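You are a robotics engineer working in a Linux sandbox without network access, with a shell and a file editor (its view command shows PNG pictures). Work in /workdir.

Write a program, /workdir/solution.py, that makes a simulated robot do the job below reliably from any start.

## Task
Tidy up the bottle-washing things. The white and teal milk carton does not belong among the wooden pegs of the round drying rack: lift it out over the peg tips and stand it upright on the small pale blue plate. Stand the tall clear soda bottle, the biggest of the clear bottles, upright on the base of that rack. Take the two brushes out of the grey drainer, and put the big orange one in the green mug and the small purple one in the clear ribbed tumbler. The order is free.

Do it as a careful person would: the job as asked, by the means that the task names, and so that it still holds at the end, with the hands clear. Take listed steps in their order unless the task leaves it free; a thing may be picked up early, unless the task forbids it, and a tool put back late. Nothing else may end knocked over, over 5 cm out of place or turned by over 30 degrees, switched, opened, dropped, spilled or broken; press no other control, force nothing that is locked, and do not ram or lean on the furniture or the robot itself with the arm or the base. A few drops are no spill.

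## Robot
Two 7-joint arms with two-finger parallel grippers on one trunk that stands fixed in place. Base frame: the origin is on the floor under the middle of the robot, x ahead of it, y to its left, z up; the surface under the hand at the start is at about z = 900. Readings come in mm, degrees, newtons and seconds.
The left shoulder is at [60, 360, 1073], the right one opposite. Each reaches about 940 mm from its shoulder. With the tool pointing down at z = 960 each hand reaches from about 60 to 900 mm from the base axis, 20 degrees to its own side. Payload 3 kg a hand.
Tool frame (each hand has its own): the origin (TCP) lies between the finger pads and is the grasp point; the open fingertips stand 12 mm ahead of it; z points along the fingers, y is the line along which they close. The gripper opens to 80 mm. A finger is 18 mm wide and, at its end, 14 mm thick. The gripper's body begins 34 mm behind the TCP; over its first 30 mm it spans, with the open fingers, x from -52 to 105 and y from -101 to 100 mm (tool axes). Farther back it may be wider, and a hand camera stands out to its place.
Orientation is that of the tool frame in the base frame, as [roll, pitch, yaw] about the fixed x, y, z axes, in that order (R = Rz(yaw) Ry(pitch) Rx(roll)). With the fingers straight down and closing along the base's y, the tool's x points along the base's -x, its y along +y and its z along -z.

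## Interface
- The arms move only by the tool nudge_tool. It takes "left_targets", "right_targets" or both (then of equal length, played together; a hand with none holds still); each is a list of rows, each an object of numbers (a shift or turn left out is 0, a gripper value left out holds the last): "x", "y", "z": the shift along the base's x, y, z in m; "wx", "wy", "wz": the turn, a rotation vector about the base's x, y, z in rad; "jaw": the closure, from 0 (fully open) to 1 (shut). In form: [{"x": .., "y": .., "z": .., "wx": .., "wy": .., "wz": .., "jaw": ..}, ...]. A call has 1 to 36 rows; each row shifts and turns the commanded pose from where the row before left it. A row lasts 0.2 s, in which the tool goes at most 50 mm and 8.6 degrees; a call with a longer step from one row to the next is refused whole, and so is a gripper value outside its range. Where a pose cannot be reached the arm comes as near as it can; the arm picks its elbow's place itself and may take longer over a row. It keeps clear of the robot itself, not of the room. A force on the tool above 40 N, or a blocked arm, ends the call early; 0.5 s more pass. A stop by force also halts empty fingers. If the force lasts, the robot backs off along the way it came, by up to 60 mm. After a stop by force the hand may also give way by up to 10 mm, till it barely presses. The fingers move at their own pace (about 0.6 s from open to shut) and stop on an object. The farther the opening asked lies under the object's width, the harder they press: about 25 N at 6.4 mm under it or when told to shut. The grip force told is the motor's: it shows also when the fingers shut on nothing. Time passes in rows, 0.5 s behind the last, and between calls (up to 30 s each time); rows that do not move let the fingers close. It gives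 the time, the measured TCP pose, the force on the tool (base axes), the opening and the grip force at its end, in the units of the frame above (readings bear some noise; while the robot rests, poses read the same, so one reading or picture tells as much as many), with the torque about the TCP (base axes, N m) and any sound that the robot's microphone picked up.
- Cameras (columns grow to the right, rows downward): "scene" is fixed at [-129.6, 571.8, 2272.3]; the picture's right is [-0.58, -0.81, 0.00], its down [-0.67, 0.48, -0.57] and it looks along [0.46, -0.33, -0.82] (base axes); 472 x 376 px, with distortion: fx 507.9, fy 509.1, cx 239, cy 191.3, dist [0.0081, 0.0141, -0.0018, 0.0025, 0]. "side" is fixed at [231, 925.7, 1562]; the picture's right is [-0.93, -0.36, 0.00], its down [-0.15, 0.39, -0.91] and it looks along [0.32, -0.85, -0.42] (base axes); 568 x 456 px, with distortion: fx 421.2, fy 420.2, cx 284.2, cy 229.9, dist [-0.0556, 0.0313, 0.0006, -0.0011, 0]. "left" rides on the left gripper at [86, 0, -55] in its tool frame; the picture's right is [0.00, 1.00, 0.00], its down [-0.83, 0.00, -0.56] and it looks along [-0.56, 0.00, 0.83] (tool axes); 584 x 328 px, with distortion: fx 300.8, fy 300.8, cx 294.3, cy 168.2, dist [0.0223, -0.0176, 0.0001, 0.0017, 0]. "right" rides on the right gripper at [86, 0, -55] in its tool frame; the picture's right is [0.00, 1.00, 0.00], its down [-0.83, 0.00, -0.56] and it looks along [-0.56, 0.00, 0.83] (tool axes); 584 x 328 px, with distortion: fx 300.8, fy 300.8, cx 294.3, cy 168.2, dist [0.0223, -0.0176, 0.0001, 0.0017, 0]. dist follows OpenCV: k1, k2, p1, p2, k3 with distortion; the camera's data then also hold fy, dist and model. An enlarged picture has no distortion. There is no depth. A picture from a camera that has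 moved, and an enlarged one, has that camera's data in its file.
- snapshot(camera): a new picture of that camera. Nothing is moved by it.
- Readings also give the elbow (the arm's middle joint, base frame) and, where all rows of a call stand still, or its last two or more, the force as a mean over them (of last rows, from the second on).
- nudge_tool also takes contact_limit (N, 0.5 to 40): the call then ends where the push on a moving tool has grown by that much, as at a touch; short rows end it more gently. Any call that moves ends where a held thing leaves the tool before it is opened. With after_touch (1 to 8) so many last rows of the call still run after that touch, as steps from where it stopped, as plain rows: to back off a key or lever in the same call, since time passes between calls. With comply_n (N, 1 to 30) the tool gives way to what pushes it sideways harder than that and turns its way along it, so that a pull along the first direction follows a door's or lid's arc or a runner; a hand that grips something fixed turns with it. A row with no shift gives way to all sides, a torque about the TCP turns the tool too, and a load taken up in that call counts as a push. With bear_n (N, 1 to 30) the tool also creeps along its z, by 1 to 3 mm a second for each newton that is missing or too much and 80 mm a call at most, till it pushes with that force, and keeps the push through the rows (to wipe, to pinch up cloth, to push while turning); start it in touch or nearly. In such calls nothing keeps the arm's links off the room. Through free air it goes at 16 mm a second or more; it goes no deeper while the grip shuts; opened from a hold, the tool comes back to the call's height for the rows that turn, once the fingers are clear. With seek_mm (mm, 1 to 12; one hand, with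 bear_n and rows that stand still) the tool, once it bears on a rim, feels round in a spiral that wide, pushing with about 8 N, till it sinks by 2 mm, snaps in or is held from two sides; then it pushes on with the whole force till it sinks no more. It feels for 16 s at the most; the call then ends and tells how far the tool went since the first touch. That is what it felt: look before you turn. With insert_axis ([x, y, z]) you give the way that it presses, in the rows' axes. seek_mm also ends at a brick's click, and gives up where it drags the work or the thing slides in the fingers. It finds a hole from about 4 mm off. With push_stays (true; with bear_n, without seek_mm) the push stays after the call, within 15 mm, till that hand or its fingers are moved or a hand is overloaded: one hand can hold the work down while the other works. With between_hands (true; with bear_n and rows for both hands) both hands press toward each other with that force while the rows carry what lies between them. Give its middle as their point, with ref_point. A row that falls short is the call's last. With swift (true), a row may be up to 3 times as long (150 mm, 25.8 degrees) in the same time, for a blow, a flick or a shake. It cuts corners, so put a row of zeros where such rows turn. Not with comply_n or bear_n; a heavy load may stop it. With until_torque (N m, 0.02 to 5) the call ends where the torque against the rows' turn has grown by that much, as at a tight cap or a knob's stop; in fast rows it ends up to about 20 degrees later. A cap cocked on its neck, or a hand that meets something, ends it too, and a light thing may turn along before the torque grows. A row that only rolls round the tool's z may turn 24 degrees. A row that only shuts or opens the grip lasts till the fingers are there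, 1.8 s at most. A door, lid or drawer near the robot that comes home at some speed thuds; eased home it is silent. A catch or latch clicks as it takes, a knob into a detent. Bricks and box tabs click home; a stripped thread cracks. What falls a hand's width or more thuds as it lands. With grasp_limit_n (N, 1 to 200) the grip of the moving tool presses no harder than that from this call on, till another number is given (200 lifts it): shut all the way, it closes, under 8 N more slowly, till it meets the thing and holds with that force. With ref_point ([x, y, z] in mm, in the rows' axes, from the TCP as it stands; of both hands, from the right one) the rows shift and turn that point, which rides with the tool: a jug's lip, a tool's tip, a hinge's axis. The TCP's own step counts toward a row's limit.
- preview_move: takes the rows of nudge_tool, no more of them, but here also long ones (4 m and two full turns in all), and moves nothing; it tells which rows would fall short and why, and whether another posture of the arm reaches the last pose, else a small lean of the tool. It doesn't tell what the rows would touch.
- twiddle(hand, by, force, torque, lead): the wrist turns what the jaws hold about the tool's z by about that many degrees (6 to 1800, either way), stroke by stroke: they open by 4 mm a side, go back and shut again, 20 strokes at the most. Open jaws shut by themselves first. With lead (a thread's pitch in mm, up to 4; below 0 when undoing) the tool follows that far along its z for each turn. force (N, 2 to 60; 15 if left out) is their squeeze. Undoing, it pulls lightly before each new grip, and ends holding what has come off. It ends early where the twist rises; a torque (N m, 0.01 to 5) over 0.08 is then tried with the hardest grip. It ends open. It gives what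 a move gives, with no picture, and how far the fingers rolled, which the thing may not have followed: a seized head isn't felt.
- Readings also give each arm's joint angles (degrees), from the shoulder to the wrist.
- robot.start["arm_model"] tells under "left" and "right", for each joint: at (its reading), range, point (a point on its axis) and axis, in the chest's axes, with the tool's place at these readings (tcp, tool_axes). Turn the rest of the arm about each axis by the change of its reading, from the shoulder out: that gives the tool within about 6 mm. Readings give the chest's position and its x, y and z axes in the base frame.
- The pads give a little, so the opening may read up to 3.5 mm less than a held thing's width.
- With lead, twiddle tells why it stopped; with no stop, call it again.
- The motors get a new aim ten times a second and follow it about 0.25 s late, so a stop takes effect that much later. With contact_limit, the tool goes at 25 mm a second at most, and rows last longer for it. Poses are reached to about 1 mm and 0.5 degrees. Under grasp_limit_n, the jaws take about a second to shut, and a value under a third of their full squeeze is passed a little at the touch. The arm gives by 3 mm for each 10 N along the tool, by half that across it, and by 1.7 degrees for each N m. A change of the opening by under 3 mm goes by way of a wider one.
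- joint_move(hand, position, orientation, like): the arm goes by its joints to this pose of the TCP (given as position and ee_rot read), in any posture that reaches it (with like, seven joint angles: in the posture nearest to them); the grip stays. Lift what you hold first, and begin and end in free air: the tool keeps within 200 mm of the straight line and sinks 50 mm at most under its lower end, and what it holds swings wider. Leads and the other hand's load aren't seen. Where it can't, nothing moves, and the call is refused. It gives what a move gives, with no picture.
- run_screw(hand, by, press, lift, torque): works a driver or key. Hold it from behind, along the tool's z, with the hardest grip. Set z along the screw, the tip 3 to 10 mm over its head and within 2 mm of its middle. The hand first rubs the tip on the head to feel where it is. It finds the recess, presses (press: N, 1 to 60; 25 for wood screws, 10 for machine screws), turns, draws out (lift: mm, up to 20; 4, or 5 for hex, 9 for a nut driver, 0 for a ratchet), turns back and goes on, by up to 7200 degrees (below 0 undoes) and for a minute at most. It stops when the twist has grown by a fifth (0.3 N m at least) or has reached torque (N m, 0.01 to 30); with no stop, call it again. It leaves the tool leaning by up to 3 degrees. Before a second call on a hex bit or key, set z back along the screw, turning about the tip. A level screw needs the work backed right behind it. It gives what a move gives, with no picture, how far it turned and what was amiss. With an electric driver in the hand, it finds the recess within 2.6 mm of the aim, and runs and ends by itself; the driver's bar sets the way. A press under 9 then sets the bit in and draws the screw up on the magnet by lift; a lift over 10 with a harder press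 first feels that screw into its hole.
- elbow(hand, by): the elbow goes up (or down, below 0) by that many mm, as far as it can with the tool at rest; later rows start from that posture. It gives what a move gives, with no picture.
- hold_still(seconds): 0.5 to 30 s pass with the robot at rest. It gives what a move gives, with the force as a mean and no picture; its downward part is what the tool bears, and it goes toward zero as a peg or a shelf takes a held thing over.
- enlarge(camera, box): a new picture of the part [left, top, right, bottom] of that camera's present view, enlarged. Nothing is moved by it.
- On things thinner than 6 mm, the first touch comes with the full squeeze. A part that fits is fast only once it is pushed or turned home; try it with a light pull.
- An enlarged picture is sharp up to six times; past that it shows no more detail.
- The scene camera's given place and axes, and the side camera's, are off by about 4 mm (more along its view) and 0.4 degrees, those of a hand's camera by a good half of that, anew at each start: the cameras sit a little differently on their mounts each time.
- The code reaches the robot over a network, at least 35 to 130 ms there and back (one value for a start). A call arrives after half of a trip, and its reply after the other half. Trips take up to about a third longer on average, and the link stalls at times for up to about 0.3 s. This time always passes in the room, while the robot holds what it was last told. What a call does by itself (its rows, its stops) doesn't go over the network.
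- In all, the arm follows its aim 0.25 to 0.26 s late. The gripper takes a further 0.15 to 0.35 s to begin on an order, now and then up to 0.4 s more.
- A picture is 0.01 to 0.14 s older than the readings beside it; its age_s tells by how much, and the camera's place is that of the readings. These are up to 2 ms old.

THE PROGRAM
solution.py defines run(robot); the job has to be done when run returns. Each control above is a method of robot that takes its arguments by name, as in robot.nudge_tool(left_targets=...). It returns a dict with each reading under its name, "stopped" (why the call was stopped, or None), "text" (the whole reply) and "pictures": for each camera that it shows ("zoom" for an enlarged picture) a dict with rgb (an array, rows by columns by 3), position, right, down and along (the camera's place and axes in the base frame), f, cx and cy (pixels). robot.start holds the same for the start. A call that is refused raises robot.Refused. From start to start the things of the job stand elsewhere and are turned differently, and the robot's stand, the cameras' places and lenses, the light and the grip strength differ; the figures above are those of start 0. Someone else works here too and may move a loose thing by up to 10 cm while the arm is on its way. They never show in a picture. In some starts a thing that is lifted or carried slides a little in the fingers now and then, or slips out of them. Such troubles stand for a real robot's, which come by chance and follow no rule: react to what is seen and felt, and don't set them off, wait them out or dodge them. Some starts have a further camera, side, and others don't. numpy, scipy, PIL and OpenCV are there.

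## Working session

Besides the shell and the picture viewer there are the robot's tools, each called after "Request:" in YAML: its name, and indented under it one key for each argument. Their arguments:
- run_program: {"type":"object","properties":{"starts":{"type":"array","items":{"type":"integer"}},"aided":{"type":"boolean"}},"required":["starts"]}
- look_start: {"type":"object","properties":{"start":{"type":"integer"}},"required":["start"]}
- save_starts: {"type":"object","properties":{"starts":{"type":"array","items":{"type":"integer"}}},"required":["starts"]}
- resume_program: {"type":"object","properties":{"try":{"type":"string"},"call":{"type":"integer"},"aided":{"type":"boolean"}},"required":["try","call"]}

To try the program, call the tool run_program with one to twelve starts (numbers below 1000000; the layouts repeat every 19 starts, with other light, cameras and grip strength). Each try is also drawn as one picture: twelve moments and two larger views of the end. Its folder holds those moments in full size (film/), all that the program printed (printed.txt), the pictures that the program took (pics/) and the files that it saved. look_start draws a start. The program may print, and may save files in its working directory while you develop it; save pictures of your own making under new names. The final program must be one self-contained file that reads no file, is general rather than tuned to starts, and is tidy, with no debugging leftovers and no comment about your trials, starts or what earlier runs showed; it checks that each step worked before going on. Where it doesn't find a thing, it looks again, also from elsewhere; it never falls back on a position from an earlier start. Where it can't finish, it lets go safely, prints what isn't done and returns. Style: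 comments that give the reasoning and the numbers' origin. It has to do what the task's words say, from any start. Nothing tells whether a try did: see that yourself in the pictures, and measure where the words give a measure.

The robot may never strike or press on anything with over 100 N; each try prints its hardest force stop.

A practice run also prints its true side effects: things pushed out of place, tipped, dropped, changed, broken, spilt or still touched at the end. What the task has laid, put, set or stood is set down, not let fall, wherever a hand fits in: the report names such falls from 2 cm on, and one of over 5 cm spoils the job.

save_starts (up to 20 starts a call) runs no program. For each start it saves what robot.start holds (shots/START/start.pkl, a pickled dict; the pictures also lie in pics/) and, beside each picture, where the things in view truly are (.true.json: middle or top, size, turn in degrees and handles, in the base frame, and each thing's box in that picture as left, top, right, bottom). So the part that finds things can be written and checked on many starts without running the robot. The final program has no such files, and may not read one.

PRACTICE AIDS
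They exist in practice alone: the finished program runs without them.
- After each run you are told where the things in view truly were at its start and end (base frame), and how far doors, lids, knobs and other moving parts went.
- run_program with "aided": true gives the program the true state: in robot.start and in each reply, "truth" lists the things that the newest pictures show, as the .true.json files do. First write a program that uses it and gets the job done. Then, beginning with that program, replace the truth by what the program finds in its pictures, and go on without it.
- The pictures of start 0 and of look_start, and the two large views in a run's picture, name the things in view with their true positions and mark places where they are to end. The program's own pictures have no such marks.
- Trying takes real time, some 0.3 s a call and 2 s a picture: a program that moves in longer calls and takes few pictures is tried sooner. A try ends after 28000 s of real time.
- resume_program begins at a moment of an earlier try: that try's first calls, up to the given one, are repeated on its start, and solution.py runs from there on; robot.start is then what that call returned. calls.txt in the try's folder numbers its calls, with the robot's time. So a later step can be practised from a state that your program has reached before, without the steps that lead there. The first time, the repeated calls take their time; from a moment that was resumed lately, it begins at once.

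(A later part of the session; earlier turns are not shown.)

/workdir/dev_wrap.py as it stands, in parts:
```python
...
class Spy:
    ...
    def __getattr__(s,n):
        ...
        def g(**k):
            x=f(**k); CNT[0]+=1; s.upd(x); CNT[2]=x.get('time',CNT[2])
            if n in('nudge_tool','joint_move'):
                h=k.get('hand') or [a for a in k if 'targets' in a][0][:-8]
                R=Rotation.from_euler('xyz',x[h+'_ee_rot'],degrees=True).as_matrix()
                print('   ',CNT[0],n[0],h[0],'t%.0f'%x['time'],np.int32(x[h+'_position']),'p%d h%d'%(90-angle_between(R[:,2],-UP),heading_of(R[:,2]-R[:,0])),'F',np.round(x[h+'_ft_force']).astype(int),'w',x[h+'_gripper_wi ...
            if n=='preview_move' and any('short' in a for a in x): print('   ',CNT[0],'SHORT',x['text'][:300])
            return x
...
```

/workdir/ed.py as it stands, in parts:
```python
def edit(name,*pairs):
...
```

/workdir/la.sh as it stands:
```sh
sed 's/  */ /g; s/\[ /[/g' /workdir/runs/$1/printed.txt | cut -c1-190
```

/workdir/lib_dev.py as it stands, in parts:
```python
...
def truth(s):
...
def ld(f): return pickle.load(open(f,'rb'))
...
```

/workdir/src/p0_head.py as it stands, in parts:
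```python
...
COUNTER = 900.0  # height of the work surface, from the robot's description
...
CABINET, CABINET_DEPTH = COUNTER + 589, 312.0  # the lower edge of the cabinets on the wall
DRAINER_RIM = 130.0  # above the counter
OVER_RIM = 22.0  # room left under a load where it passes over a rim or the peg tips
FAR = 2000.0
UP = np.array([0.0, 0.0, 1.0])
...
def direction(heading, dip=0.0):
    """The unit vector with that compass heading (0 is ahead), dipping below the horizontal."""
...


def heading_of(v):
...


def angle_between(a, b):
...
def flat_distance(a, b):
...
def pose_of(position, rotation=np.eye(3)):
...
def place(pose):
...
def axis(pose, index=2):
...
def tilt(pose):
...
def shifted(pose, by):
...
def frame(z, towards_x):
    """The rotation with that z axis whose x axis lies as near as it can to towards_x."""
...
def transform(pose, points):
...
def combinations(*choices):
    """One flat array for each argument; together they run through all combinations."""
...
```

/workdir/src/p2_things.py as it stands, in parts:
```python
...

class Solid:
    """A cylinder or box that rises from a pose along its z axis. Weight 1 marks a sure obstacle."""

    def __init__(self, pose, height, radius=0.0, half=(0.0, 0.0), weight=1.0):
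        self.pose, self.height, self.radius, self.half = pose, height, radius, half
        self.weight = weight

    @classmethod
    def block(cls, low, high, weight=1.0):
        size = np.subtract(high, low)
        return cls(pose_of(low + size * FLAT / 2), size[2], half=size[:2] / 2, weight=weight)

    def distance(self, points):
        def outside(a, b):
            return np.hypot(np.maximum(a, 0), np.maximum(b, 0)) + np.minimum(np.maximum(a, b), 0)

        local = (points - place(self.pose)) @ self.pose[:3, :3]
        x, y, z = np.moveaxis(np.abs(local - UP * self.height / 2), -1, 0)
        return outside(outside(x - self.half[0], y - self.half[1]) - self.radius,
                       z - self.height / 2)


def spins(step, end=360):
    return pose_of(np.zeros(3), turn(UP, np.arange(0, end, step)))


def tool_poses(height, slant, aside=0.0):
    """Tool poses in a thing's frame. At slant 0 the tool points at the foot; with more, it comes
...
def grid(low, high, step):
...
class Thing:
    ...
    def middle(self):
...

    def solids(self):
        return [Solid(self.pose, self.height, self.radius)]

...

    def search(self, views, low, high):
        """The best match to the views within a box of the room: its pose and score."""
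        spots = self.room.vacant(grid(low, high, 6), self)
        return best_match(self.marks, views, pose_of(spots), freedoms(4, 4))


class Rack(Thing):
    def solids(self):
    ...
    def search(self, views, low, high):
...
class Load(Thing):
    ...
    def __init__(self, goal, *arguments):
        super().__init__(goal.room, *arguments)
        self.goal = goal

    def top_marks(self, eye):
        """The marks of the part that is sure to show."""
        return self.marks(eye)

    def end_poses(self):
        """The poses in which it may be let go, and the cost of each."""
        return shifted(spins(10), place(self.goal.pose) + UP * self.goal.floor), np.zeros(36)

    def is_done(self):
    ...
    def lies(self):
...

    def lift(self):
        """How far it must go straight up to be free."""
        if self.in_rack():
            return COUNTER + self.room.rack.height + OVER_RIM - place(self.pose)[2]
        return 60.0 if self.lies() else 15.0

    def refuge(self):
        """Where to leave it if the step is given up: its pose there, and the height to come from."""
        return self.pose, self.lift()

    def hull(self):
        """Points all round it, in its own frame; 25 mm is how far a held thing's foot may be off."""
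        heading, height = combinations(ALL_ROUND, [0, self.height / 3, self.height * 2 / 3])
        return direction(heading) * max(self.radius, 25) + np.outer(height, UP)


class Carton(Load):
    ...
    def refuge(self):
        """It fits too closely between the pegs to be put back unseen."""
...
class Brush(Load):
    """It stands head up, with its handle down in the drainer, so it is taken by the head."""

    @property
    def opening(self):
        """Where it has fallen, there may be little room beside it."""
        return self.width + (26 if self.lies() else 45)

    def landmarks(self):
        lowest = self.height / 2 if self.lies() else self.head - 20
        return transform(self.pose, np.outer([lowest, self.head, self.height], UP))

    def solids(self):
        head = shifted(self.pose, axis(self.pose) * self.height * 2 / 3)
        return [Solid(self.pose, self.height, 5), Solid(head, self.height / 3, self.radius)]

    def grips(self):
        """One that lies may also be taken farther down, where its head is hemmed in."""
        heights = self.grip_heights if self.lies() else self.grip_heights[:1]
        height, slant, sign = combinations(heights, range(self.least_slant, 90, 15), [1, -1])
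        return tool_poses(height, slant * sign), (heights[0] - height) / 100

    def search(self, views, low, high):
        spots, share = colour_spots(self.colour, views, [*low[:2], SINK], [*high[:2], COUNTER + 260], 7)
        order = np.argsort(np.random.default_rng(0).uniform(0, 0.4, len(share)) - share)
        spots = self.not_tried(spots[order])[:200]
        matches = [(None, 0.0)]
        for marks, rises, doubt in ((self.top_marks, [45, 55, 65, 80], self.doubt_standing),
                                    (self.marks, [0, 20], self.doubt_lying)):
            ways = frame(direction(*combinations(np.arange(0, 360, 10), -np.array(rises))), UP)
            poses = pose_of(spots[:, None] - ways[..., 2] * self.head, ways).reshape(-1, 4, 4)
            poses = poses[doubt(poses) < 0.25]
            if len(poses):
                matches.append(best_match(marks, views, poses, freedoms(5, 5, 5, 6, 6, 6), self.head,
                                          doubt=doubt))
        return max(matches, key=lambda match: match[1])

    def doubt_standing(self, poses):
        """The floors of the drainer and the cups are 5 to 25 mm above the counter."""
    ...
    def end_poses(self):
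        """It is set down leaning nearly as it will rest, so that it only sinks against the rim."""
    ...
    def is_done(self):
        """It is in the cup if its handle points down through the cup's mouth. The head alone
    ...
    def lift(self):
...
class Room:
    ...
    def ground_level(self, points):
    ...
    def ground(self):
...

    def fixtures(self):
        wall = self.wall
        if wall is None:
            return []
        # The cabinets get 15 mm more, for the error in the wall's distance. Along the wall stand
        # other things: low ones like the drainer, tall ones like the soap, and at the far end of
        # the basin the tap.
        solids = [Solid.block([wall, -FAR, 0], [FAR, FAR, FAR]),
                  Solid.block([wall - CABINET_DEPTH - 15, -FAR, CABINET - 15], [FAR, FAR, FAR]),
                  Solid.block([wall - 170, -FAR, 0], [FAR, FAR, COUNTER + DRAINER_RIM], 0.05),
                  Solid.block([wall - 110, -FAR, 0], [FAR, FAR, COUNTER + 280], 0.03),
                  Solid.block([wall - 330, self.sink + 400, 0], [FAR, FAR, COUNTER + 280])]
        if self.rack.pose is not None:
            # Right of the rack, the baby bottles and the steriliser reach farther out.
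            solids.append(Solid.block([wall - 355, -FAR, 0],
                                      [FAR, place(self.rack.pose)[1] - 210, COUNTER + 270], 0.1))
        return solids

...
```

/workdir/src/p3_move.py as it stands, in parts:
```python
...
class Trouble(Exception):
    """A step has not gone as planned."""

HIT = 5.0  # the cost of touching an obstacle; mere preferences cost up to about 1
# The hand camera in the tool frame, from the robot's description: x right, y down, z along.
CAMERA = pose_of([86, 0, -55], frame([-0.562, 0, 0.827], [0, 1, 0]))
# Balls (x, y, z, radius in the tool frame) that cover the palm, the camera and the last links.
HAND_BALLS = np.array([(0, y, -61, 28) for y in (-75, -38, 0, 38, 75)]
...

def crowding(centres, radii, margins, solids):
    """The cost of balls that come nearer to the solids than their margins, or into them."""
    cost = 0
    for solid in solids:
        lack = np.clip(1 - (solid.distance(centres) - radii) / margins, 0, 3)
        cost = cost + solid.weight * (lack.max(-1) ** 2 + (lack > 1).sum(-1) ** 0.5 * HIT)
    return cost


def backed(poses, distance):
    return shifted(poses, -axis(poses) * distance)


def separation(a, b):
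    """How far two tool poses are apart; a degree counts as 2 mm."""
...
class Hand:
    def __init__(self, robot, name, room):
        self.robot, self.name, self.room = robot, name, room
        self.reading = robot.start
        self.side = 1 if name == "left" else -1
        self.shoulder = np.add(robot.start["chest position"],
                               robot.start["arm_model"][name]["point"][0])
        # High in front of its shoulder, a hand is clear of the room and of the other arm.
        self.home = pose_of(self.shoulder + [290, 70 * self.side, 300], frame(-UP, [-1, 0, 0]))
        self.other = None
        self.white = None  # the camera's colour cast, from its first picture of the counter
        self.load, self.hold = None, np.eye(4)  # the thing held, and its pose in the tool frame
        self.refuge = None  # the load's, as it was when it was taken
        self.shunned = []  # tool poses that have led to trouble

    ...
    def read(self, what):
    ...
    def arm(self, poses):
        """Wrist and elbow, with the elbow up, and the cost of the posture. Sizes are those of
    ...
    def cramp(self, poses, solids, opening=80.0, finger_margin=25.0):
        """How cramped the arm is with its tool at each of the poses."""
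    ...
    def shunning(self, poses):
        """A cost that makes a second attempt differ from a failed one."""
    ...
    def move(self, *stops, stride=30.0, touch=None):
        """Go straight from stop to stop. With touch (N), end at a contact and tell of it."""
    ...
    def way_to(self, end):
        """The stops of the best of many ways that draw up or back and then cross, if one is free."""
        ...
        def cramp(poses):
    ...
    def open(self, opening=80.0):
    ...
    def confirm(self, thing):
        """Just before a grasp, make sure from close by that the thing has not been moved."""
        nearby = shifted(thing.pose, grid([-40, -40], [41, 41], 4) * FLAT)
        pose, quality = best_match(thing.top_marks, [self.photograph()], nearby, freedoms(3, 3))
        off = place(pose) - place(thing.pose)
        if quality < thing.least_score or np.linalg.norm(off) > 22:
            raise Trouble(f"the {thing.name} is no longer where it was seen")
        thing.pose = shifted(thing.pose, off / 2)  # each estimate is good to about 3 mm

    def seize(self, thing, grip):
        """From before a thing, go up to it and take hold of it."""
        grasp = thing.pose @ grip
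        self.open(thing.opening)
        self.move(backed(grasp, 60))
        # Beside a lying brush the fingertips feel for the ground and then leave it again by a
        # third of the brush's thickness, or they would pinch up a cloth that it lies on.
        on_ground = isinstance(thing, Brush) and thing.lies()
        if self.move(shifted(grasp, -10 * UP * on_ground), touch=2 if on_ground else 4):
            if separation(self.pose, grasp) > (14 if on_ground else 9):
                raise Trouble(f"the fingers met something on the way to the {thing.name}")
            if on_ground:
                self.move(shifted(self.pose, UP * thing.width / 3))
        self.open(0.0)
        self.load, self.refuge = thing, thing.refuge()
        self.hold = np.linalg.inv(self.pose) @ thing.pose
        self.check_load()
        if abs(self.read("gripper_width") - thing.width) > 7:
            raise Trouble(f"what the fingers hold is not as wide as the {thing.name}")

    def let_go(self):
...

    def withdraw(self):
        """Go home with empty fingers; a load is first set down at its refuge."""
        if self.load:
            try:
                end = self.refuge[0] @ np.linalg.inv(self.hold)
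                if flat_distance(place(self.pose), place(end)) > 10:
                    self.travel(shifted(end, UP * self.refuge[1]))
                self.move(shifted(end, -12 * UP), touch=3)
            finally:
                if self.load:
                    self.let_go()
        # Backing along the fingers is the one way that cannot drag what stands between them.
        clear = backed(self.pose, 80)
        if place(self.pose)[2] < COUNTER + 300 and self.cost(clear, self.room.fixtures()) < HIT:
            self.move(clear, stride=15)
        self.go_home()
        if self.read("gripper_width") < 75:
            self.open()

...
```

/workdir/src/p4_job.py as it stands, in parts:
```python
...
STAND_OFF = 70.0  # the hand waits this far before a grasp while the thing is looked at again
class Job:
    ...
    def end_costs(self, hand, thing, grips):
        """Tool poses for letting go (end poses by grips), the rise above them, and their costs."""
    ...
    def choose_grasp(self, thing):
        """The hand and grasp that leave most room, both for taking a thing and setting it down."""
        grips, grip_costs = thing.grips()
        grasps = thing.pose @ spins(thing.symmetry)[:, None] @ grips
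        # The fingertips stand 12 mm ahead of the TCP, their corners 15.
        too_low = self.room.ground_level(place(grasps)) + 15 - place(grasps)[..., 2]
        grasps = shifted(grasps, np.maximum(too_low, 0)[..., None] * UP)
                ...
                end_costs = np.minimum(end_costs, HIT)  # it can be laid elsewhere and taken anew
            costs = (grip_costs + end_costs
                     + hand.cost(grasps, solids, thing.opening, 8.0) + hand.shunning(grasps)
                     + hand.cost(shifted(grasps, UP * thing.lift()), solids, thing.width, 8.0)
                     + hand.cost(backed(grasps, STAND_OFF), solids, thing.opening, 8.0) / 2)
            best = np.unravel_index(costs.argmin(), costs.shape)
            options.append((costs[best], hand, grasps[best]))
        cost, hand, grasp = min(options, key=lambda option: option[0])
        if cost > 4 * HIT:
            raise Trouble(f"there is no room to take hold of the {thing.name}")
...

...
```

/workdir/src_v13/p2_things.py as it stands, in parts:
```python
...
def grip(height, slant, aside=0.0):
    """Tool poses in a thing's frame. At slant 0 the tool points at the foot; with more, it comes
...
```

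View /workdir/start0/pics/000_side.png

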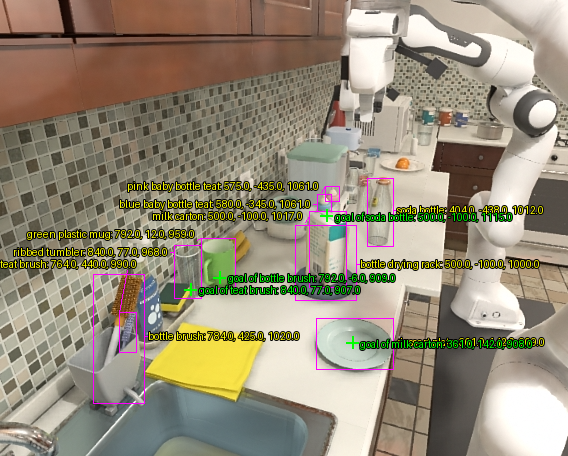

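```bash
cd /workdir && python - <<'E'
from lib_dev import *
import collections
D=collections.defaultdict(list)
for s in range(19):
    t=truth(s)
    ref=None
    for n in t: 
        if 'basin' in n or 'sink' in n: ref=n
    if s==0: print(list(t)); print(t['cutlery drainer'])
    D['_'].append(t)
T=D['_']
# offsets from a fixed thing
names=sorted(set(n for t in T for n in t))
def c(t): return np.array(t.get('centre') or t.get('top') or t.get('middle'))
for n in names:
    rel=np.array([c(t[n])-c(t['cutlery drainer'])*[1,1,0] for t in T if n in t and 'cutlery drainer' in t])
    t0=[t[n] for t in T if n in t][0]
    if len(rel) and abs(rel[:,1].mean())<1300: print(n,len(rel),rel.min(0).round(),rel.max(0).round(),t0.get('size'),[int(min(t[n].get('yaw',0) for t in T if n in t)),int(max(t[n].get('yaw',0) for t in T if n in t))])
print([c(t['cutlery drainer']).round().tolist() for t in T if 'cutlery drainer' in t])
E
```

```text
['milk carton', 'dessert plate', 'soda bottle', 'bottle drying rack', 'bottle brush', 'green plastic mug', 'teat brush', 'ribbed tumbler', 'blue baby bottle teat', 'pink baby bottle teat']Traceback (most recent call last):
  File "<stdin>", line 9, in <module>
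KeyError: 'cutlery drainer'
```

```bash
cd /workdir && python - <<'E'
from lib_dev import *
import collections,re
T={}
for d in sorted(glob.glob('runs/01[0-7]_*')):
    s=int(d.split('start')[1]); fs=sorted(glob.glob(d+'/s[0-9][0-9].pkl')+glob.glob(d+'/*/s[0-9][0-9].pkl'))
    if not fs or s%19 in T: continue
    x=ld(fs[0]); 
    if 'cutlery drainer' in x['truth']: T[s%19]=(x['truth'],x.get('wall'))
print(sorted(T))
names=sorted(set(n for t,_ in T.values() for n in t))
def c(t): return np.array(t.get('centre') or t.get('top') or t.get('middle'))
R='cutlery drainer'
for n in names:
    try: rel=np.array([c(t[n])-c(t[R])*[1,1,0] for t,_ in T.values() if n in t])
    except Exception: continue
    t0=[t[n] for t,_ in T.values() if n in t][0]
    if len(rel) and abs(rel[:,1].mean())<1300: print(n,len(rel),rel.min(0).round(),rel.max(0).round(),t0.get('size'),[int(min(t[n].get('yaw',0) for t,_ in T.values() if n in t)),int(max(t[n].get('yaw',0) for t,_ in T.values() if n in t))])
print([(c(t[R]).round().tolist()[:2],w) for t,w in T.values()])
E
```

```text
[]
[]
```

```bash
cd /workdir && ls runs/017_start4 | head -20 | tr '\n' ' '; python - <<'E'
from lib_dev import *
x=ld(sorted(glob.glob('runs/017_start4/s*.pkl'))[-1]); print(list(x['truth'])); print(x['truth'].get('cutlery drainer'), x['truth'].get('dish soap bottle'))
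x=ld(sorted(glob.glob('runs/017_start7/s*.pkl'))[-1]); print([x['truth'].get(n) for n in ('soap tray','wire scourer','dish soap bottle')], x['wall'],x['sink'])
E
cat show.py
```

```text
calls.txt film film.png pics printed.txt s06.pkl s09.pkl s10.pkl s11.pkl s12.pkl s13.pkl s14.pkl s15.pkl s16.pkl s17.pkl s18.pkl s19.pkl s20.pkl s21.pkl s22.pkl ['milk carton', 'dessert plate', 'soda bottle', 'bottle drying rack', 'bottle brush', 'green plastic mug', 'teat brush', 'ribbed tumbler', 'blue baby bottle teat', 'dish soap bottle pump', 'pink baby bottle teat', 'yellow cloth', 'dish soap bottle', 'dish sponge', 'blue baby bottle', 'pink baby bottle', 'bottle warmer dial', 'bottle warmer', 'bottle warmer plug', 'cutlery drainer', 'soap tray', 'wire scourer', 'kitchen tap spout', 'kitchen tap lever', 'banana']
{'name': 'cutlery drainer', 'centre': [773.0, 410.0, 964.0], 'size': [114.0, 110.0, 125.0], 'yaw': -90.0, 'tilt': 0, 'foot_top_z': [902.0, 1027.0]} {'name': 'dish soap bottle', 'centre': [847.0, 172.0, 1018.0], 'size': [86.0, 52.0, 228.0], 'yaw': -86.0, 'tilt': 0, 'foot_top_z': [904.0, 1132.0]}
[{'name': 'soap tray', 'centre': [889.0, 174.0, 911.0], 'size': [200.0, 82.0, 22.0], 'yaw': -90.0, 'tilt': 0, 'foot_top_z': [900.0, 922.0]}, {'name': 'wire scourer', 'centre': [889.0, 126.0, 919.0], 'size': [62.0, 52.0, 30.0], 'yaw': -90.0, 'tilt': 0, 'foot_top_z': [904.0, 934.0]}, {'name': 'dish soap bottle', 'centre': [899.0, 227.0, 1018.0], 'size': [86.0, 52.0, 228.0], 'yaw': -93.0, 'tilt': 0, 'foot_top_z': [904.0, 1132.0]}] 952.0 300.0
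import sys,glob
from lib_dev import ld,mont
exec(''.join(open(f).read() for f in sorted(glob.glob('/workdir/src/p[0-3]*.py'))))
def draw(d,pose=None):
    th=[t for t in Room().things if t.name==d['name']][0]; ims=[]
    pose=d['pose'] if pose is None else pose
    for p in d['pics']:
        v=View(p); im=v.rgb.copy()
        if pose is not None:
            for w,(k,pts,_,wt) in th.marks((pose[:3,:3].T@(v.eye-place(pose)))[None]):
                pts=pts.reshape(-1,3); wt=np.broadcast_to(wt,(1,len(pts)))[0]
                u,x,s=v.pixels((transform(pose,pts)-v.eye)@v.projection.T)
                for a,b,c in zip(u,x,s*wt):
                    if c and w>0: cv2.circle(im,(int(a),int(b)),1,(255,0,0) if k not in COLOURS else (0,0,255),-1)
        ims.append(im[::-1,::-1])
    return ims
if __name__=='__main__':
    ims=[]
    for a in sys.argv[1:]:
        r,n=a.split(':'); ims+=draw(ld(f'/workdir/runs/{r}/s{int(n):02d}.pkl'))
    mont(ims,3 if len(ims)>4 or len(ims)==3 else 2,scale=0.85 if len(ims)>4 else 1)
```

```bash
cd /workdir && python - <<'E'
from lib_dev import *
import collections,re
T={}
for d in sorted(glob.glob('runs/01[0-5]_*')):
    s=int(d.split('start')[1]); fs=sorted(glob.glob(d+'/s[0-9][0-9].pkl'))
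    if not fs or s%19 in T: continue
    x=ld(fs[-1]); 
    if 'cutlery drainer' in x['truth']: T[s%19]=(x['truth'],x.get('wall'))
print(sorted(T))
names=sorted(set(n for t,_ in T.values() for n in t))
def c(t): return np.array(t.get('centre') or t.get('top') or t.get('middle'))
R='cutlery drainer'
for n in names:
    try: rel=np.array([c(t[n])-c(t[R])*[1,1,0] for t,_ in T.values() if n in t])
    except Exception: continue
    t0=[t[n] for t,_ in T.values() if n in t][0]
    if len(rel) and abs(rel[:,1].mean())<1300: print(n,len(rel),rel.min(0).round(),rel.max(0).round(),t0.get('size'),[int(min(t[n].get('yaw',0) for t,_ in T.values() if n in t)),int(max(t[n].get('yaw',0) for t,_ in T.values() if n in t))])
print([(c(t[R]).round().tolist()[:2],float(w or 0)) for t,w in T.values()])
E
```

```text
[0, 1, 2, 3, 4, 5, 6, 7, 8, 9, 10, 11, 12, 13, 14, 15, 16, 17, 18]
banana 19 [  44. -642.  916.] [  93. -626.  941.] None [0, 0]
blue baby bottle 19 [-186. -825.  975.] [-179. -809.  975.] [62.0, 62.0, 150.0] [-91, -90]
blue baby bottle teat 19 [-186. -825. 1061.] [-179. -809. 1061.] [47.0, 47.0, 49.0] [-91, -90]
bottle brush 19 [  -3. -500. 1014.] [  32. -448. 1014.] [19.0, 19.0, 245.0] [-173, -89]
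bottle drying rack 19 [-287. -579. 1000.] [-240. -543. 1000.] [176.0, 173.0, 200.0] [-114, -82]
bottle warmer 19 [ -40. -870.  962.] [ -33. -854.  962.] [125.0, 135.0, 125.0] [-90, -90]
bottle warmer dial 19 [-117. -870.  933.] [-110. -854.  933.] None [0, 0]
bottle warmer plug 16 [ 118. -870. 1070.] [ 125. -854. 1070.] [36.0, 40.0, 43.0] [-90, -90]
clear feeding bottle 19 [ -271. -1120.   975.] [ -264. -1104.   975.] [62.0, 62.0, 150.0] [-90, -90]
cutlery drainer 19 [  0.   0. 964.] [  0.   0. 964.] [114.0, 110.0, 125.0] [-95, -87]
dessert plate 19 [-410. -343.  909.] [-328. -192.  909.] [176.0, 176.0, 19.0] [-170, 179]
dish soap bottle 19 [  63. -202. 1018.] [  70. -186. 1018.] [86.0, 52.0, 228.0] [-90, -90]
dish soap bottle pump 19 [  51. -202. 1164.] [  58. -186. 1164.] None [0, 0]
dish sponge 19 [  63. -305.  950.] [  70. -289.  950.] None [0, 0]
dummy 19 [ -211. -1010.   915.] [-204. -994.  915.] [42.0, 40.0, 30.0] [-90, -90]
green plastic mug 19 [  26. -468.  959.] [  33. -451.  959.] [131.0, 92.0, 118.0] [90, 90]
kitchen tap lever 19 [  4. 258. 980.] [ 12. 274. 980.] None [0, 0]
kitchen tap spout 19 [ -49.  285. 1109.] [ -42.  302. 1109.] None [0, 0]
milk carton 19 [-411. -343. 1000.] [-328. -192. 1003.] [92.0, 60.0, 190.0] [-120, 60]
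pink baby bottle 19 [-191. -915.  975.] [-184. -899.  975.] [62.0, 62.0, 150.0] [-90, -90]
pink baby bottle teat 19 [-191. -915. 1061.] [-184. -899. 1061.] [47.0, 47.0, 49.0] [-90, -90]
probe thermometer power button 1 [ -282. -1236.   917.] [ -282. -1236.   917.] None [0, 0]
ribbed tumbler 19 [-151. -497.  968.] [  81. -320.  968.] [68.0, 68.0, 135.0] [-166, 166]
soap tray 19 [  63. -254.  911.] [  70. -238.  911.] [200.0, 82.0, 22.0] [-90, -90]
soda bottle 19 [-287. -694.  936.] [-224. -545. 1034.] [76.0, 72.0, 225.0] [-171, 176]
steam steriliser lid 16 [  -82. -1100.  1152.] [  -75. -1084.  1152.] None [0, 0]
steam steriliser start button 7 [ -197. -1162.   935.] [ -190. -1146.   935.] None [0, 0]
steriliser water cup 2 [  -29. -1016.   995.] [  -29. -1016.   995.] [64.0, 64.0, 50.0] [-90, -90]
teat brush 19 [-153. -485.  986.] [  81. -317.  987.] [9.0, 9.0, 170.0] [-130, -65]
wire scourer 19 [  63. -302.  919.] [  70. -286.  919.] [62.0, 52.0, 30.0] [-90, -90]
yellow cloth 19 [-106. -182.  907.] [ -99. -166.  907.] None [0, 0]
[([759.0, 464.0], 892.0), ([859.0, 364.0], 988.0), ([859.0, 465.0], 988.0), ([759.0, 364.0], 904.0), ([759.0, 414.0], 896.0), ([809.0, 414.0], 944.0), ([809.0, 414.0], 956.0), ([859.0, 464.0], 996.0), ([759.0, 464.0], 900.0), ([860.0, 415.0], 1000.0), ([809.0, 414.0], 952.0), ([860.0, 424.0], 1000.0), ([759.0, 464.0], 900.0), ([759.0, 364.0], 900.0), ([759.0, 364.0], 896.0), ([816.0, 430.0], 948.0), ([809.0, 414.0], 952.0), ([809.0, 414.0], 944.0), ([810.0, 416.0], 944.0)]
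```

```bash
cd /workdir && for s in 1 2 4 7; do echo == $s; sh la.sh 017_start$s | grep -B3 'met something on the way' | grep -v '^--\|Trouble' | cut -c1-130 | head -9; done; echo; sh la.sh 017_start1 | grep -B6 -A6 'no room to set' | head -14 | cut -c1-130
```

```text
== 1
 76 n l t126 [807 162 1037] p52 h-5 F [0 0 0] w 44.6 q [11 38 14 74 -50 64 10] 
 77 n l t126 [812 165 1032] p51 h-4 F [0 1 0] w 44.6 q [11 39 13 73 -51 64 9] 
 78 n l t129 [829 183 993] p52 h-5 F [0 0 1] w 44.6 q [11 43 12 71 -51 61 9] eft hand): the force on the tool changed by as muc 
 103 n l t165 [816 166 1028] p50 h-3 F [-1 0 0] w 44.6 q [11 40 15 72 -53 65 11] 
 true bottle brush [789 255 956] -134 71
 104 n l t167 [831 186 992] p50 h-2 F [0 1 1] w 44.8 q [10 44 13 71 -54 62 12] eft hand): the force on the tool changed by as muc 
 128 n l t201 [798 217 1028] p72 h-23 F [0 0 0] w 44.4 q [7 35 8 76 -23 63 -15] 
 129 n l t202 [799 219 1020] p71 h-22 F [-1 -1 1] w 44.4 q [7 35 8 77 -24 61 -14] 
 130 n l t203 [800 219 1019] p72 h-22 F [1 -1 0] w 44.4 q [7 35 8 77 -24 61 -14] ft hand): the force on the tool changed by as muc
== 2
 true dish soap bottle [956 227 1020] -89 11
 219 n l t343 [861 191 980] p75 h-41 F [-1 0 0] w 34.3 q [15 51 -3 57 -6 59 -38] 
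 220 n l t344 [862 191 976] p75 h-41 F [-1 0 -1] w 34.3 q [15 51 -3 57 -6 58 -38] ft hand): the force on the tool changed by as mu
 244 n l t382 [818 233 978] p66 h-32 F [0 0 0] w 34.0 q [10 36 1 84 -23 44 -25] 
 245 n l t383 [818 239 971] p66 h-32 F [0 0 0] w 34.0 q [10 36 1 84 -23 43 -25] 
 246 n l t386 [830 246 929] p67 h-32 F [0 0 3] w 33.9 q [10 42 0 82 -24 40 -25] eft hand): the force on the tool changed by as muc
 282 n l t435 [790 26 979] p65 h-54 F [0 -1 -1] w 44.9 q [17 46 15 68 -38 56 -34] 
 283 n l t436 [795 26 970] p65 h-54 F [0 0 0] w 44.9 q [18 48 15 66 -38 56 -34] 
 284 n l t439 [811 33 927] p65 h-54 F [1 0 2] w 44.9 q [17 53 14 62 -38 53 -35] eft hand): the force on the tool changed by as muc
== 4
 76 n l t123 [699 173 963] p43 h8 F [1 -1 0] w 45.1 q [16 38 15 83 -51 87 -18] 
 true bottle brush [697 249 920] 16 90
 77 n l t126 [701 199 932] p43 h9 F [0 1 2] w 44.9 q [14 39 14 86 -52 83 -16] eft hand): the force on the tool changed by as muc 
 true dish soap bottle [841 180 1019] -79 3
 102 n l t162 [724 145 971] p61 h-53 F [0 0 0] w 45.2 q [15 44 13 67 -31 88 -35] 
 103 n l t164 [722 156 946] p61 h-53 F [-1 0 -1] w 45.2 q [14 44 13 71 -32 84 -34] ft hand): the force on the tool changed by as m
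 127 n l t198 [682 181 977] p50 h-15 F [1 0 -1] w 45.2 q [10 25 17 102 -52 66 -12] 
 128 n l t199 [686 182 971] p50 h-15 F [0 0 0] w 45.2 q [10 26 16 101 -53 66 -12] 
 129 n l t202 [696 205 936] p50 h-15 F [0 1 2] w 44.9 q [9 29 15 102 -55 62 -10] eft hand): the force on the tool changed by as mu
== 7
 210 n l t320 [711 54 975] p54 h-67 F [-1 0 0] w 34.1 q [18 35 18 86 -52 65 -51] 
 211 n l t321 [713 55 965] p54 h-67 F [1 0 0] w 34.1 q [18 36 18 86 -52 65 -50] 
 212 n l t324 [727 75 926] p54 h-67 F [0 0 0] w 34.3 q [17 40 16 86 -54 61 -49] eft hand): the force on the tool changed by as muc

 197 n l t298 [699 270 971] p69 h-63 F [0 0 0] w 33.7 q [8 17 -1 115 25 34 -81] 
 198 n l t301 [709 259 923] p69 h-64 F [0 0 1] w 33.7 q [7 23 0 113 27 30 -83] eft hand): the force on the tool changed by as muc 
 199 n l t302 [709 260 925] p69 h-64 F [0 0 0] w 33.7 q [7 23 0 113 27 30 -83] 
 200 n l t304 [709 260 925] p69 h-64 F [-1 0 0] w 7.2 q [7 23 0 113 27 30 -83] 
 true teat brush [712 259 1054] 23 91
 201 n l t306 [710 260 1065] p69 h-64 F [-1 0 1] w 7.2 q [8 12 -2 108 20 46 -74] 
Trouble with the purple brush: there is no room to set the purple brush down as it is held.
 true teat brush [712 257 914] 23 91
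 202 n l t309 [710 260 1065] p69 h-64 F [0 0 0] w 34.1 q [8 12 -2 108 20 46 -74] thud
While withdrawing: the left hand has no free way.
 204 n l t312 [488 111 1237] p79 h-23 F [0 0 0] w 34.1 q [16 -18 12 116 3 71 3] 
 207 n r t316 [501 -279 1267] p69 h59 F [1 -1 0] w 79.9 q [50 -35 -34 122 -5 72 -40] 
 look 23 tumbler 0.42 err [-4 4 0] tilt 0/0 0.4s 
--
```

```bash
cd /workdir && python show.py 017_start1:12 017_start4:12 017_start10:15
```

```text
(no output)
```

View /workdir/v/m.png

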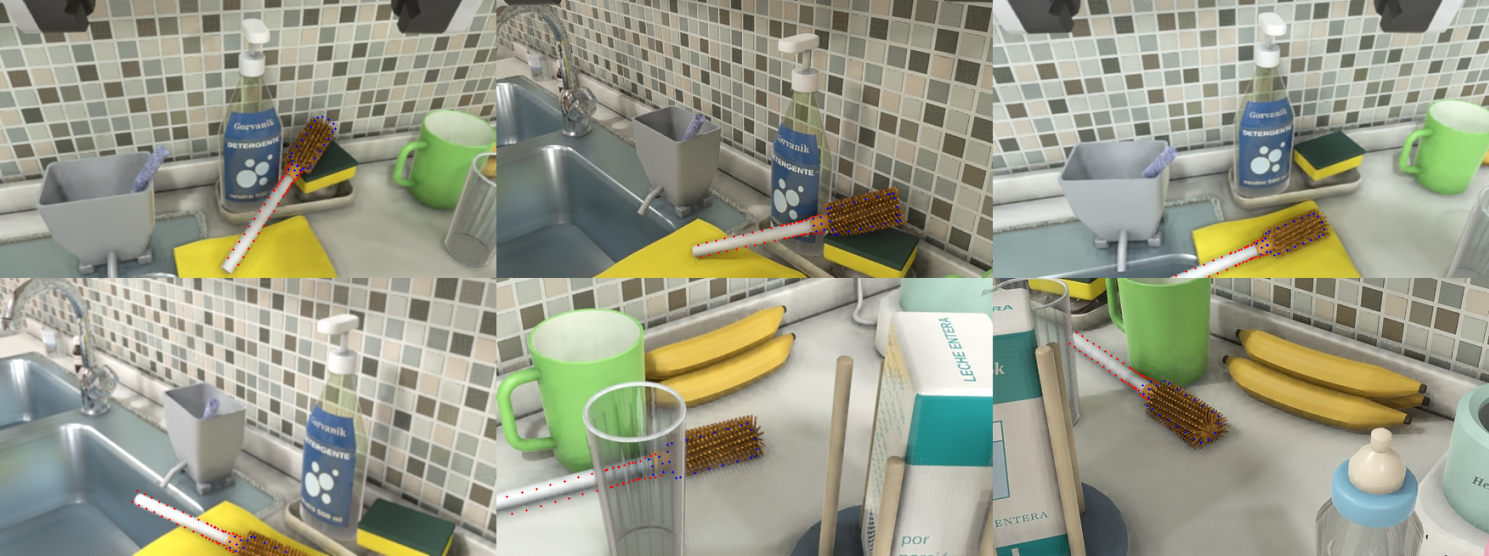

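```bash
cd /workdir && cat ed.py && cat > off.py <<'E'
# offline harness: rebuild the room from a saved look and run choose_grasp
import sys,glob,time
from lib_dev import ld,start
exec(''.join(open(f).read() for f in sorted(glob.glob('/workdir/src/p[0-4]*.py'))))
class R:
    start=start(0)
    class Refused(Exception): pass
    def preview_move(s,**k): return {}
def job_of(d):
    j=Job(R()); r=j.room; r.wall=d['wall']; r.sink=d.get('sink') or d['truth']['cutlery drainer']['centre'][1]-114
    for t in r.things: t.pose=d['known'][t.name]
    th=[t for t in r.things if t.name==d['name']][0]; th.pose=d['pose']
    for h in j.hands: put(h,h.home)
    return j,th
def put(h,p): h.reading={h.name+'_position':place(p),h.name+'_ee_rot':Rotation.from_matrix(p[:3,:3]).as_euler('xyz',degrees=True)}
def parts(j,th,h,g):
    so=j.room.solids(without=[th]); grip=np.linalg.inv(th.pose)@g
    P=[(g,th.opening),(shifted(g,UP*th.lift()),th.width),(backed(g,STAND_OFF),th.opening)]
    return np.r_[[h.arm(p)[2] for p,_ in P],[h.cramp(p,so,o,8.) for p,o in P],j.end_costs(h,th,grip[None])[2].min()]
if __name__=='__main__':
    np.set_printoptions(precision=1,suppress=True,linewidth=200)
    if sys.argv[1]=='all':
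        S={}
        for f in sorted(glob.glob(f'/workdir/runs/{sys.argv[2]}/s[0-9][0-9].pkl')):
            d=ld(f)
            if d['kind']!='look' or d['pose'] is None or d['q']<0.35 or 'cutlery drainer' not in d['truth']: continue
            j,th=job_of(d)
            if th not in j.room.loads or th.is_done(): continue
            try: h,g=j.choose_grasp(th)[:2]; S.setdefault(th.name,[]).append(parts(j,th,h,g))
            except Trouble as t: print(f,t)
        for n,v in S.items(): v=np.array(v); print(n,len(v),'med',np.median(v,0),'max',v.max(0),'sum',v.sum(1).max().round(1))
    else:
        for a in sys.argv[1:]:
            r,n=a.split(':'); d=ld(f'/workdir/runs/{r}/s{int(n):02d}.pkl'); j,th=job_of(d)
            print(a,th.name[:6],'foot',np.int32(place(th.pose)),'hd %d t %d'%(heading_of(axis(th.pose)),tilt(th.pose)),end=' ')
            try:
                h,g=j.choose_grasp(th)[:2]; grip=np.linalg.inv(th.pose)@g
                print(h.name[0],np.int32(place(g)),'h%d sl%d cl%d'%(place(grip)[2],angle_between(axis(grip),-UP),abs(90-angle_between(axis(g,1),UP))),parts(j,th,h,g))
            except Trouble as t: print(t)
E
python off.py 017_start1:12 017_start1:22 017_start2:15 017_start2:23 017_start4:12 017_start4:26 017_start7:15 017_start7:23 017_start10:15 017_start10:30; python off.py all '01[45]_*'
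```

```text
def edit(name,*pairs):
    import glob
    p=glob.glob(f'/workdir/src/{name}*.py')[0]; s=open(p).read()
    for a,b in zip(pairs[::2],pairs[1::2]):
        if isinstance(a,tuple):
            i=s.index(a[0]); j=s.index(a[1],i) if a[1] else len(s); s=s[:i]+b+s[j:]
        else:
            assert s.count(a)==1,(s.count(a),a); s=s.replace(a,b)
    open(p,'w').write(s)
017_start1:12 orange foot [710 333 916] hd -48 t 70 l [837 191 983] h202 sl70 cl37 [0.4 0.5 0.3 2.3 0.8 1.8 1.5]
017_start1:22 purple foot [745 180 912] hd 112 t 89 l [714 254 915] h80 sl70 cl6 [ 0.1  0.1  0.1  2.5  0.2  0.5 24.7]
017_start2:15 orange foot [803 126 919] hd -81 t 92 l [808  97 918] h29 sl85 cl11 [ 0.4  5.5  0.4  2.2  0.3  0.7 51.6]
017_start2:23 purple foot [834 267 912] hd -57 t 66 l [911 146 975] h156 sl85 cl42 [0.5 0.5 0.3 2.2 0.7 1.  2.3]
017_start4:12 orange foot [652 360 940] hd -70 t 96 l [702 218 923] h152 sl54 cl22 [0.3 0.4 0.4 2.  0.  0.7 1.8]
017_start4:26 purple foot [779 214 915] hd -109 t 91 l [726  67 915] h156 sl70 cl3 [0.3 0.4 0.3 2.4 0.3 1.9 1. ]
017_start7:15 orange foot [737 139 909] hd -82 t 89 l [741 110 915] h30 sl85 cl2 [ 0.2  0.3  0.2  1.7  0.   0.5 44.3]
017_start7:23 purple foot [734  69 914] hd 68 t 90 l [792 215 915] h156 sl70 cl4 [0.3 0.4 0.4 2.7 0.6 1.9 2.8]
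017_start10:15 orange foot [860 120 909] hd -102 t 88 r [816 -76 915] h202 sl54 cl3 [0.4 0.4 0.3 9.1 0.4 1.5 7.6]
017_start10:30 purple foot [753 141 904] hd -73 t 90 l [760 117 915] h24 sl85 cl2 [ 0.3  5.4  0.4  2.3  0.   1.4 38.9]
orange brush 13 med [0.2 0.1 0.1 0.6 0.  0.  0.9] max [0.2 0.2 0.2 0.7 0.  0.  2.9] sum 4.0
purple brush 37 med [0.2 0.1 0.1 0.7 0.  0.  0.6] max [0.3 0.3 0.2 1.1 0.  0.  2.9] sum 4.1
milk carton 45 med [0.1 0.1 0.1 0.1 0.  0.  0. ] max [0.1 0.3 0.1 0.7 0.1 0.  0.2] sum 1.0
soda bottle 39 med [0.  0.  0.  0.  0.  0.  0.1] max [0.2 0.2 0.1 0.  0.  0.  0.5] sum 0.6
```

```bash
cd /workdir && cp -r src src_v17 && python - <<'E'
from ed import edit
edit('p2',
('''    def refuge(self):
        """Where to leave it''','''    def hull(self):'''),
'''    def refuges(self):
        """Where to leave it if the step is given up: poses, costs, and the height to come from."""
        return self.pose[None], np.zeros(1), self.lift()

''',
('''    def refuge(self):
        """It fits too''','''    def solids(self):
        return [Solid(self.pose, self.height, half'''),
'''    def refuges(self):
        """It fits too closely between the pegs to be put back unseen."""
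        return *self.end_poses(), self.goal.height + OVER_RIM

''',
'''    @property
    def opening(self):
''','''    @property
    def symmetry(self):
        """Where it has fallen, the fingers reach it only if they close level with the ground."""
        return 180 if self.lies() else 15

    @property
    def opening(self):
''',
('''        """One that lies may also be taken farther''','''    def search(self, views, low, high):
        spots, share = colour'''),
'''        """One that lies may also be taken by the handle or from its far end, to fetch it out."""
        heights, most_slant = (self.grip_heights, 135) if self.lies() else (self.grip_heights[:1], 90)
        height, slant, sign = combinations(heights, range(self.least_slant, most_slant, 15), [1, -1])
        return tool_poses(height, slant * sign), (heights[0] - height) / 100

''',
'''        return max(matches, key=lambda match: match[1])

    def doubt_standing''','''        if not matches:
            return None, 0.0
        pose, quality = max(matches, key=lambda match: match[1])
        return pose_of(place(pose), frame(axis(pose), UP)), quality

    def doubt_standing''',
'''        matches = [(None, 0.0)]
''','''        matches = []
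''',
('''    def refuge(self):
        """One that lies is laid''','''    def end_poses(self):
        """It is set down leaning'''),
'''    def refuges(self):
        """One that lies is laid where there is room for a hand over its head, or else put back."""
        if not self.lies():
            return super().refuges()
        wall, sink = self.room.wall, self.room.sink
        heads = grid([wall - 500, sink - 600], [wall - 200, sink - 150], 25) + UP * self.width / 2
        ways = frame(direction(np.arange(90, 271, 30)), UP)
        poses = pose_of(heads[:, None] - ways[..., 2] * self.head, ways).reshape(-1, 4, 4)
        poses = poses[self.room.ground_level(place(poses)) == COUNTER]
        balls = np.array([(0, 0, 0, 15), (0, 0, self.head / 2, 15), (0, 0, self.head, 30),
                          (120, 0, self.head, 90)])
        costs = crowding(transform(poses, balls[:, :3]), balls[:, 3], 60.0,
                         self.room.solids(without=[self]))
        return np.concatenate([poses, self.pose[None]]), np.r_[costs, HIT], 40.0

''',
'''    def lift(self):
        return max(COUNTER + DRAINER_RIM + OVER_RIM - place(self.pose)[2], 30.0)
''','''    def lift(self):
        return 30.0 if self.lies() else COUNTER + DRAINER_RIM + OVER_RIM - place(self.pose)[2]
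''',
'''def spins(step''','''def crowding(centres, radii, margins, solids):
    """The cost of balls that come nearer to the solids than their margins, or into them."""
    cost = 0
    for solid in solids:
        lack = np.clip(1 - (solid.distance(centres) - radii) / margins, 0, 3)
        cost = cost + solid.weight * (lack.max(-1) ** 2 + (lack > 1).sum(-1) ** 0.5 * HIT)
    return cost


def spins(step''',
'''class Solid:''','''HIT = 5.0  # the cost of touching an obstacle; mere preferences cost up to about 1


class Solid:''',
('''    def fixtures(self):''','''        if self.rack.pose is not None:
            # Right of'''),
'''    def fixtures(self):
        """Blocks to keep out of, each given by how far it stands out from the wall."""
        if self.wall is None:
            return []
        blocks = [  # depth, right and left end (from the sink's edge), bottom, top, weight
            (0, -FAR, FAR, 0, FAR, 1),  # the wall
            (CABINET_DEPTH + 15, -FAR, FAR, CABINET - 15, FAR, 1),  # 15 mm for the wall's error
            (120, -FAR, FAR, 0, COUNTER + 65, 1),  # the soap tray and the fruit
            (110, -120, -25, 0, COUNTER + 280, 1),  # the soap
            (165, 55, 175, 0, COUNTER + 105, 1),  # the drainer, below where fingers must go
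            (330, 400, FAR, 0, COUNTER + 280, 1),  # the tap
            # Whatever else stands along the wall is kept away from where there is a choice.
            (170, -FAR, FAR, 0, COUNTER + DRAINER_RIM, 0.05), (110, -FAR, FAR, 0, COUNTER + 280, 0.03)]
        solids = [Solid.block([self.wall - depth, self.sink + right, bottom],
                              [FAR, self.sink + left, top], weight)
                  for depth, right, left, bottom, top, weight in blocks]
''',
'''Solid.block([wall - 355, -FAR, 0],''','''Solid.block([self.wall - 355, -FAR, 0],''',
'''        self.goal = goal

    def top_marks''','''        self.goal = goal
        self.missed_at = None  # where a hand last failed to see it from close by

    def top_marks''')
edit('p3',
'''HIT = 5.0  # the cost of touching an obstacle; mere preferences cost up to about 1
''','',
('def crowding(','def backed('),'',
'''self.refuge = None  # the load's, as it was when it was taken''','''self.refuges = None  # the load's, as they were when it was taken''',
'self.load, self.refuge = thing, thing.refuge()','self.load, self.refuges = thing, thing.refuges()',
('''        if quality < thing.least_score or np.linalg.norm(off) > 22:''','''    def seize('''),
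'''        if quality >= thing.least_score and np.linalg.norm(off) < 22:
            thing.pose = shifted(thing.pose, off / 2)  # each estimate is good to about 3 mm
        # If it has been found again right where it was missed, it is merely hidden from here.
        elif thing.missed_at is None or flat_distance(thing.missed_at, thing.middle()) > 15:
            thing.missed_at = thing.middle()
            raise Trouble(f"the {thing.name} is no longer where it was seen")

''',
'- thing.width) > 7:','- thing.width) > 9:',
('''    def withdraw(self):''','''        # Backing along the fingers'''),
'''    def put_aside(self):
        """Set the load down at the best refuge that there is a way to, or else right below."""
        poses, costs, rise = self.refuges
        ends = poses @ np.linalg.inv(self.hold)
        costs = (costs + self.cost(ends, self.room.solids(without=[self.load]), self.load.opening, 8.0)
                 + separation(ends, self.pose) / 1000)
        down = shifted(self.pose, UP * (place(ends[0]) - place(self.pose)))
        for _ in range(4):
            end = ends[costs.argmin()]
            way = self.way_to(shifted(end, UP * rise))
            if way:
                self.move(*way)
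                down = end
                break
            costs += HIT * (separation(ends, end) < 120)
        self.move(shifted(down, -12 * UP), touch=3)
        self.let_go()

    def withdraw(self):
        """Go home with empty fingers."""
        if self.load:
            self.put_aside()
''')
edit('p4',
('''            costs = (grip_costs + end_costs
''','''            best = np.unravel'''),
'''            stages = np.array([
                hand.cost(grasps, solids, thing.opening, 8.0),
                hand.cost(shifted(grasps, UP * thing.lift()), solids, thing.width, 8.0),
                hand.cost(backed(grasps, STAND_OFF), solids, thing.opening, 8.0)])
            costs = np.where(stages.max(0) > HIT, np.inf,
                             stages.sum(0) + grip_costs + end_costs + 2 * hand.shunning(grasps))
''',
'if cost > 4 * HIT:','if cost == np.inf:')
E
python off.py 017_start1:12 017_start1:22 017_start2:15 017_start2:23 017_start4:12 017_start4:26 017_start7:15 017_start7:23 017_start10:15 017_start10:30; python off.py all '01[45]_*'
```

```text
017_start1:12 orange foot [710 333 916] hd -48 t 70 there is no room to take hold of the orange brush
017_start1:22 purple foot [745 180 912] hd 112 t 89 there is no room to take hold of the purple brush
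017_start2:15 orange foot [803 126 919] hd -81 t 92 there is no room to take hold of the orange brush
017_start2:23 purple foot [834 267 912] hd -57 t 66 there is no room to take hold of the purple brush
017_start4:12 orange foot [652 360 940] hd -70 t 96 l [702 218 923] h152 sl100 cl7 [ 0.1  0.1  0.1  2.2  1.4  0.5 31.5]
017_start4:26 purple foot [779 214 915] hd -109 t 91 there is no room to take hold of the purple brush
017_start7:15 orange foot [737 139 909] hd -82 t 89 there is no room to take hold of the orange brush
017_start7:23 purple foot [734  69 914] hd 68 t 90 l [744  92 915] h24 sl115 cl4 [  0.3   0.3   0.3   2.4   0.8   0.4 144.8]
017_start10:15 orange foot [860 120 909] hd -102 t 88 there is no room to take hold of the orange brush
017_start10:30 purple foot [753 141 904] hd -73 t 90 l [760 117 915] h24 sl115 cl2 [ 0.2  0.2  0.2  1.5  0.8  0.6 84. ]
orange brush 13 med [0.2 0.1 0.1 0.7 0.  0.  0.9] max [0.2 0.2 0.2 1.  0.  0.  2.9] sum 4.1
purple brush 37 med [0.2 0.1 0.1 0.7 0.  0.  0.6] max [0.2 0.2 0.2 1.2 0.  0.  2.9] sum 4.1
milk carton 45 med [0.1 0.1 0.1 0.1 0.  0.  0. ] max [0.1 0.3 0.1 0.7 0.1 0.  0.2] sum 1.0
soda bottle 39 med [0.  0.  0.  0.  0.  0.  0.1] max [0.2 0.2 0.1 0.  0.  0.  0.5] sum 0.6
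```

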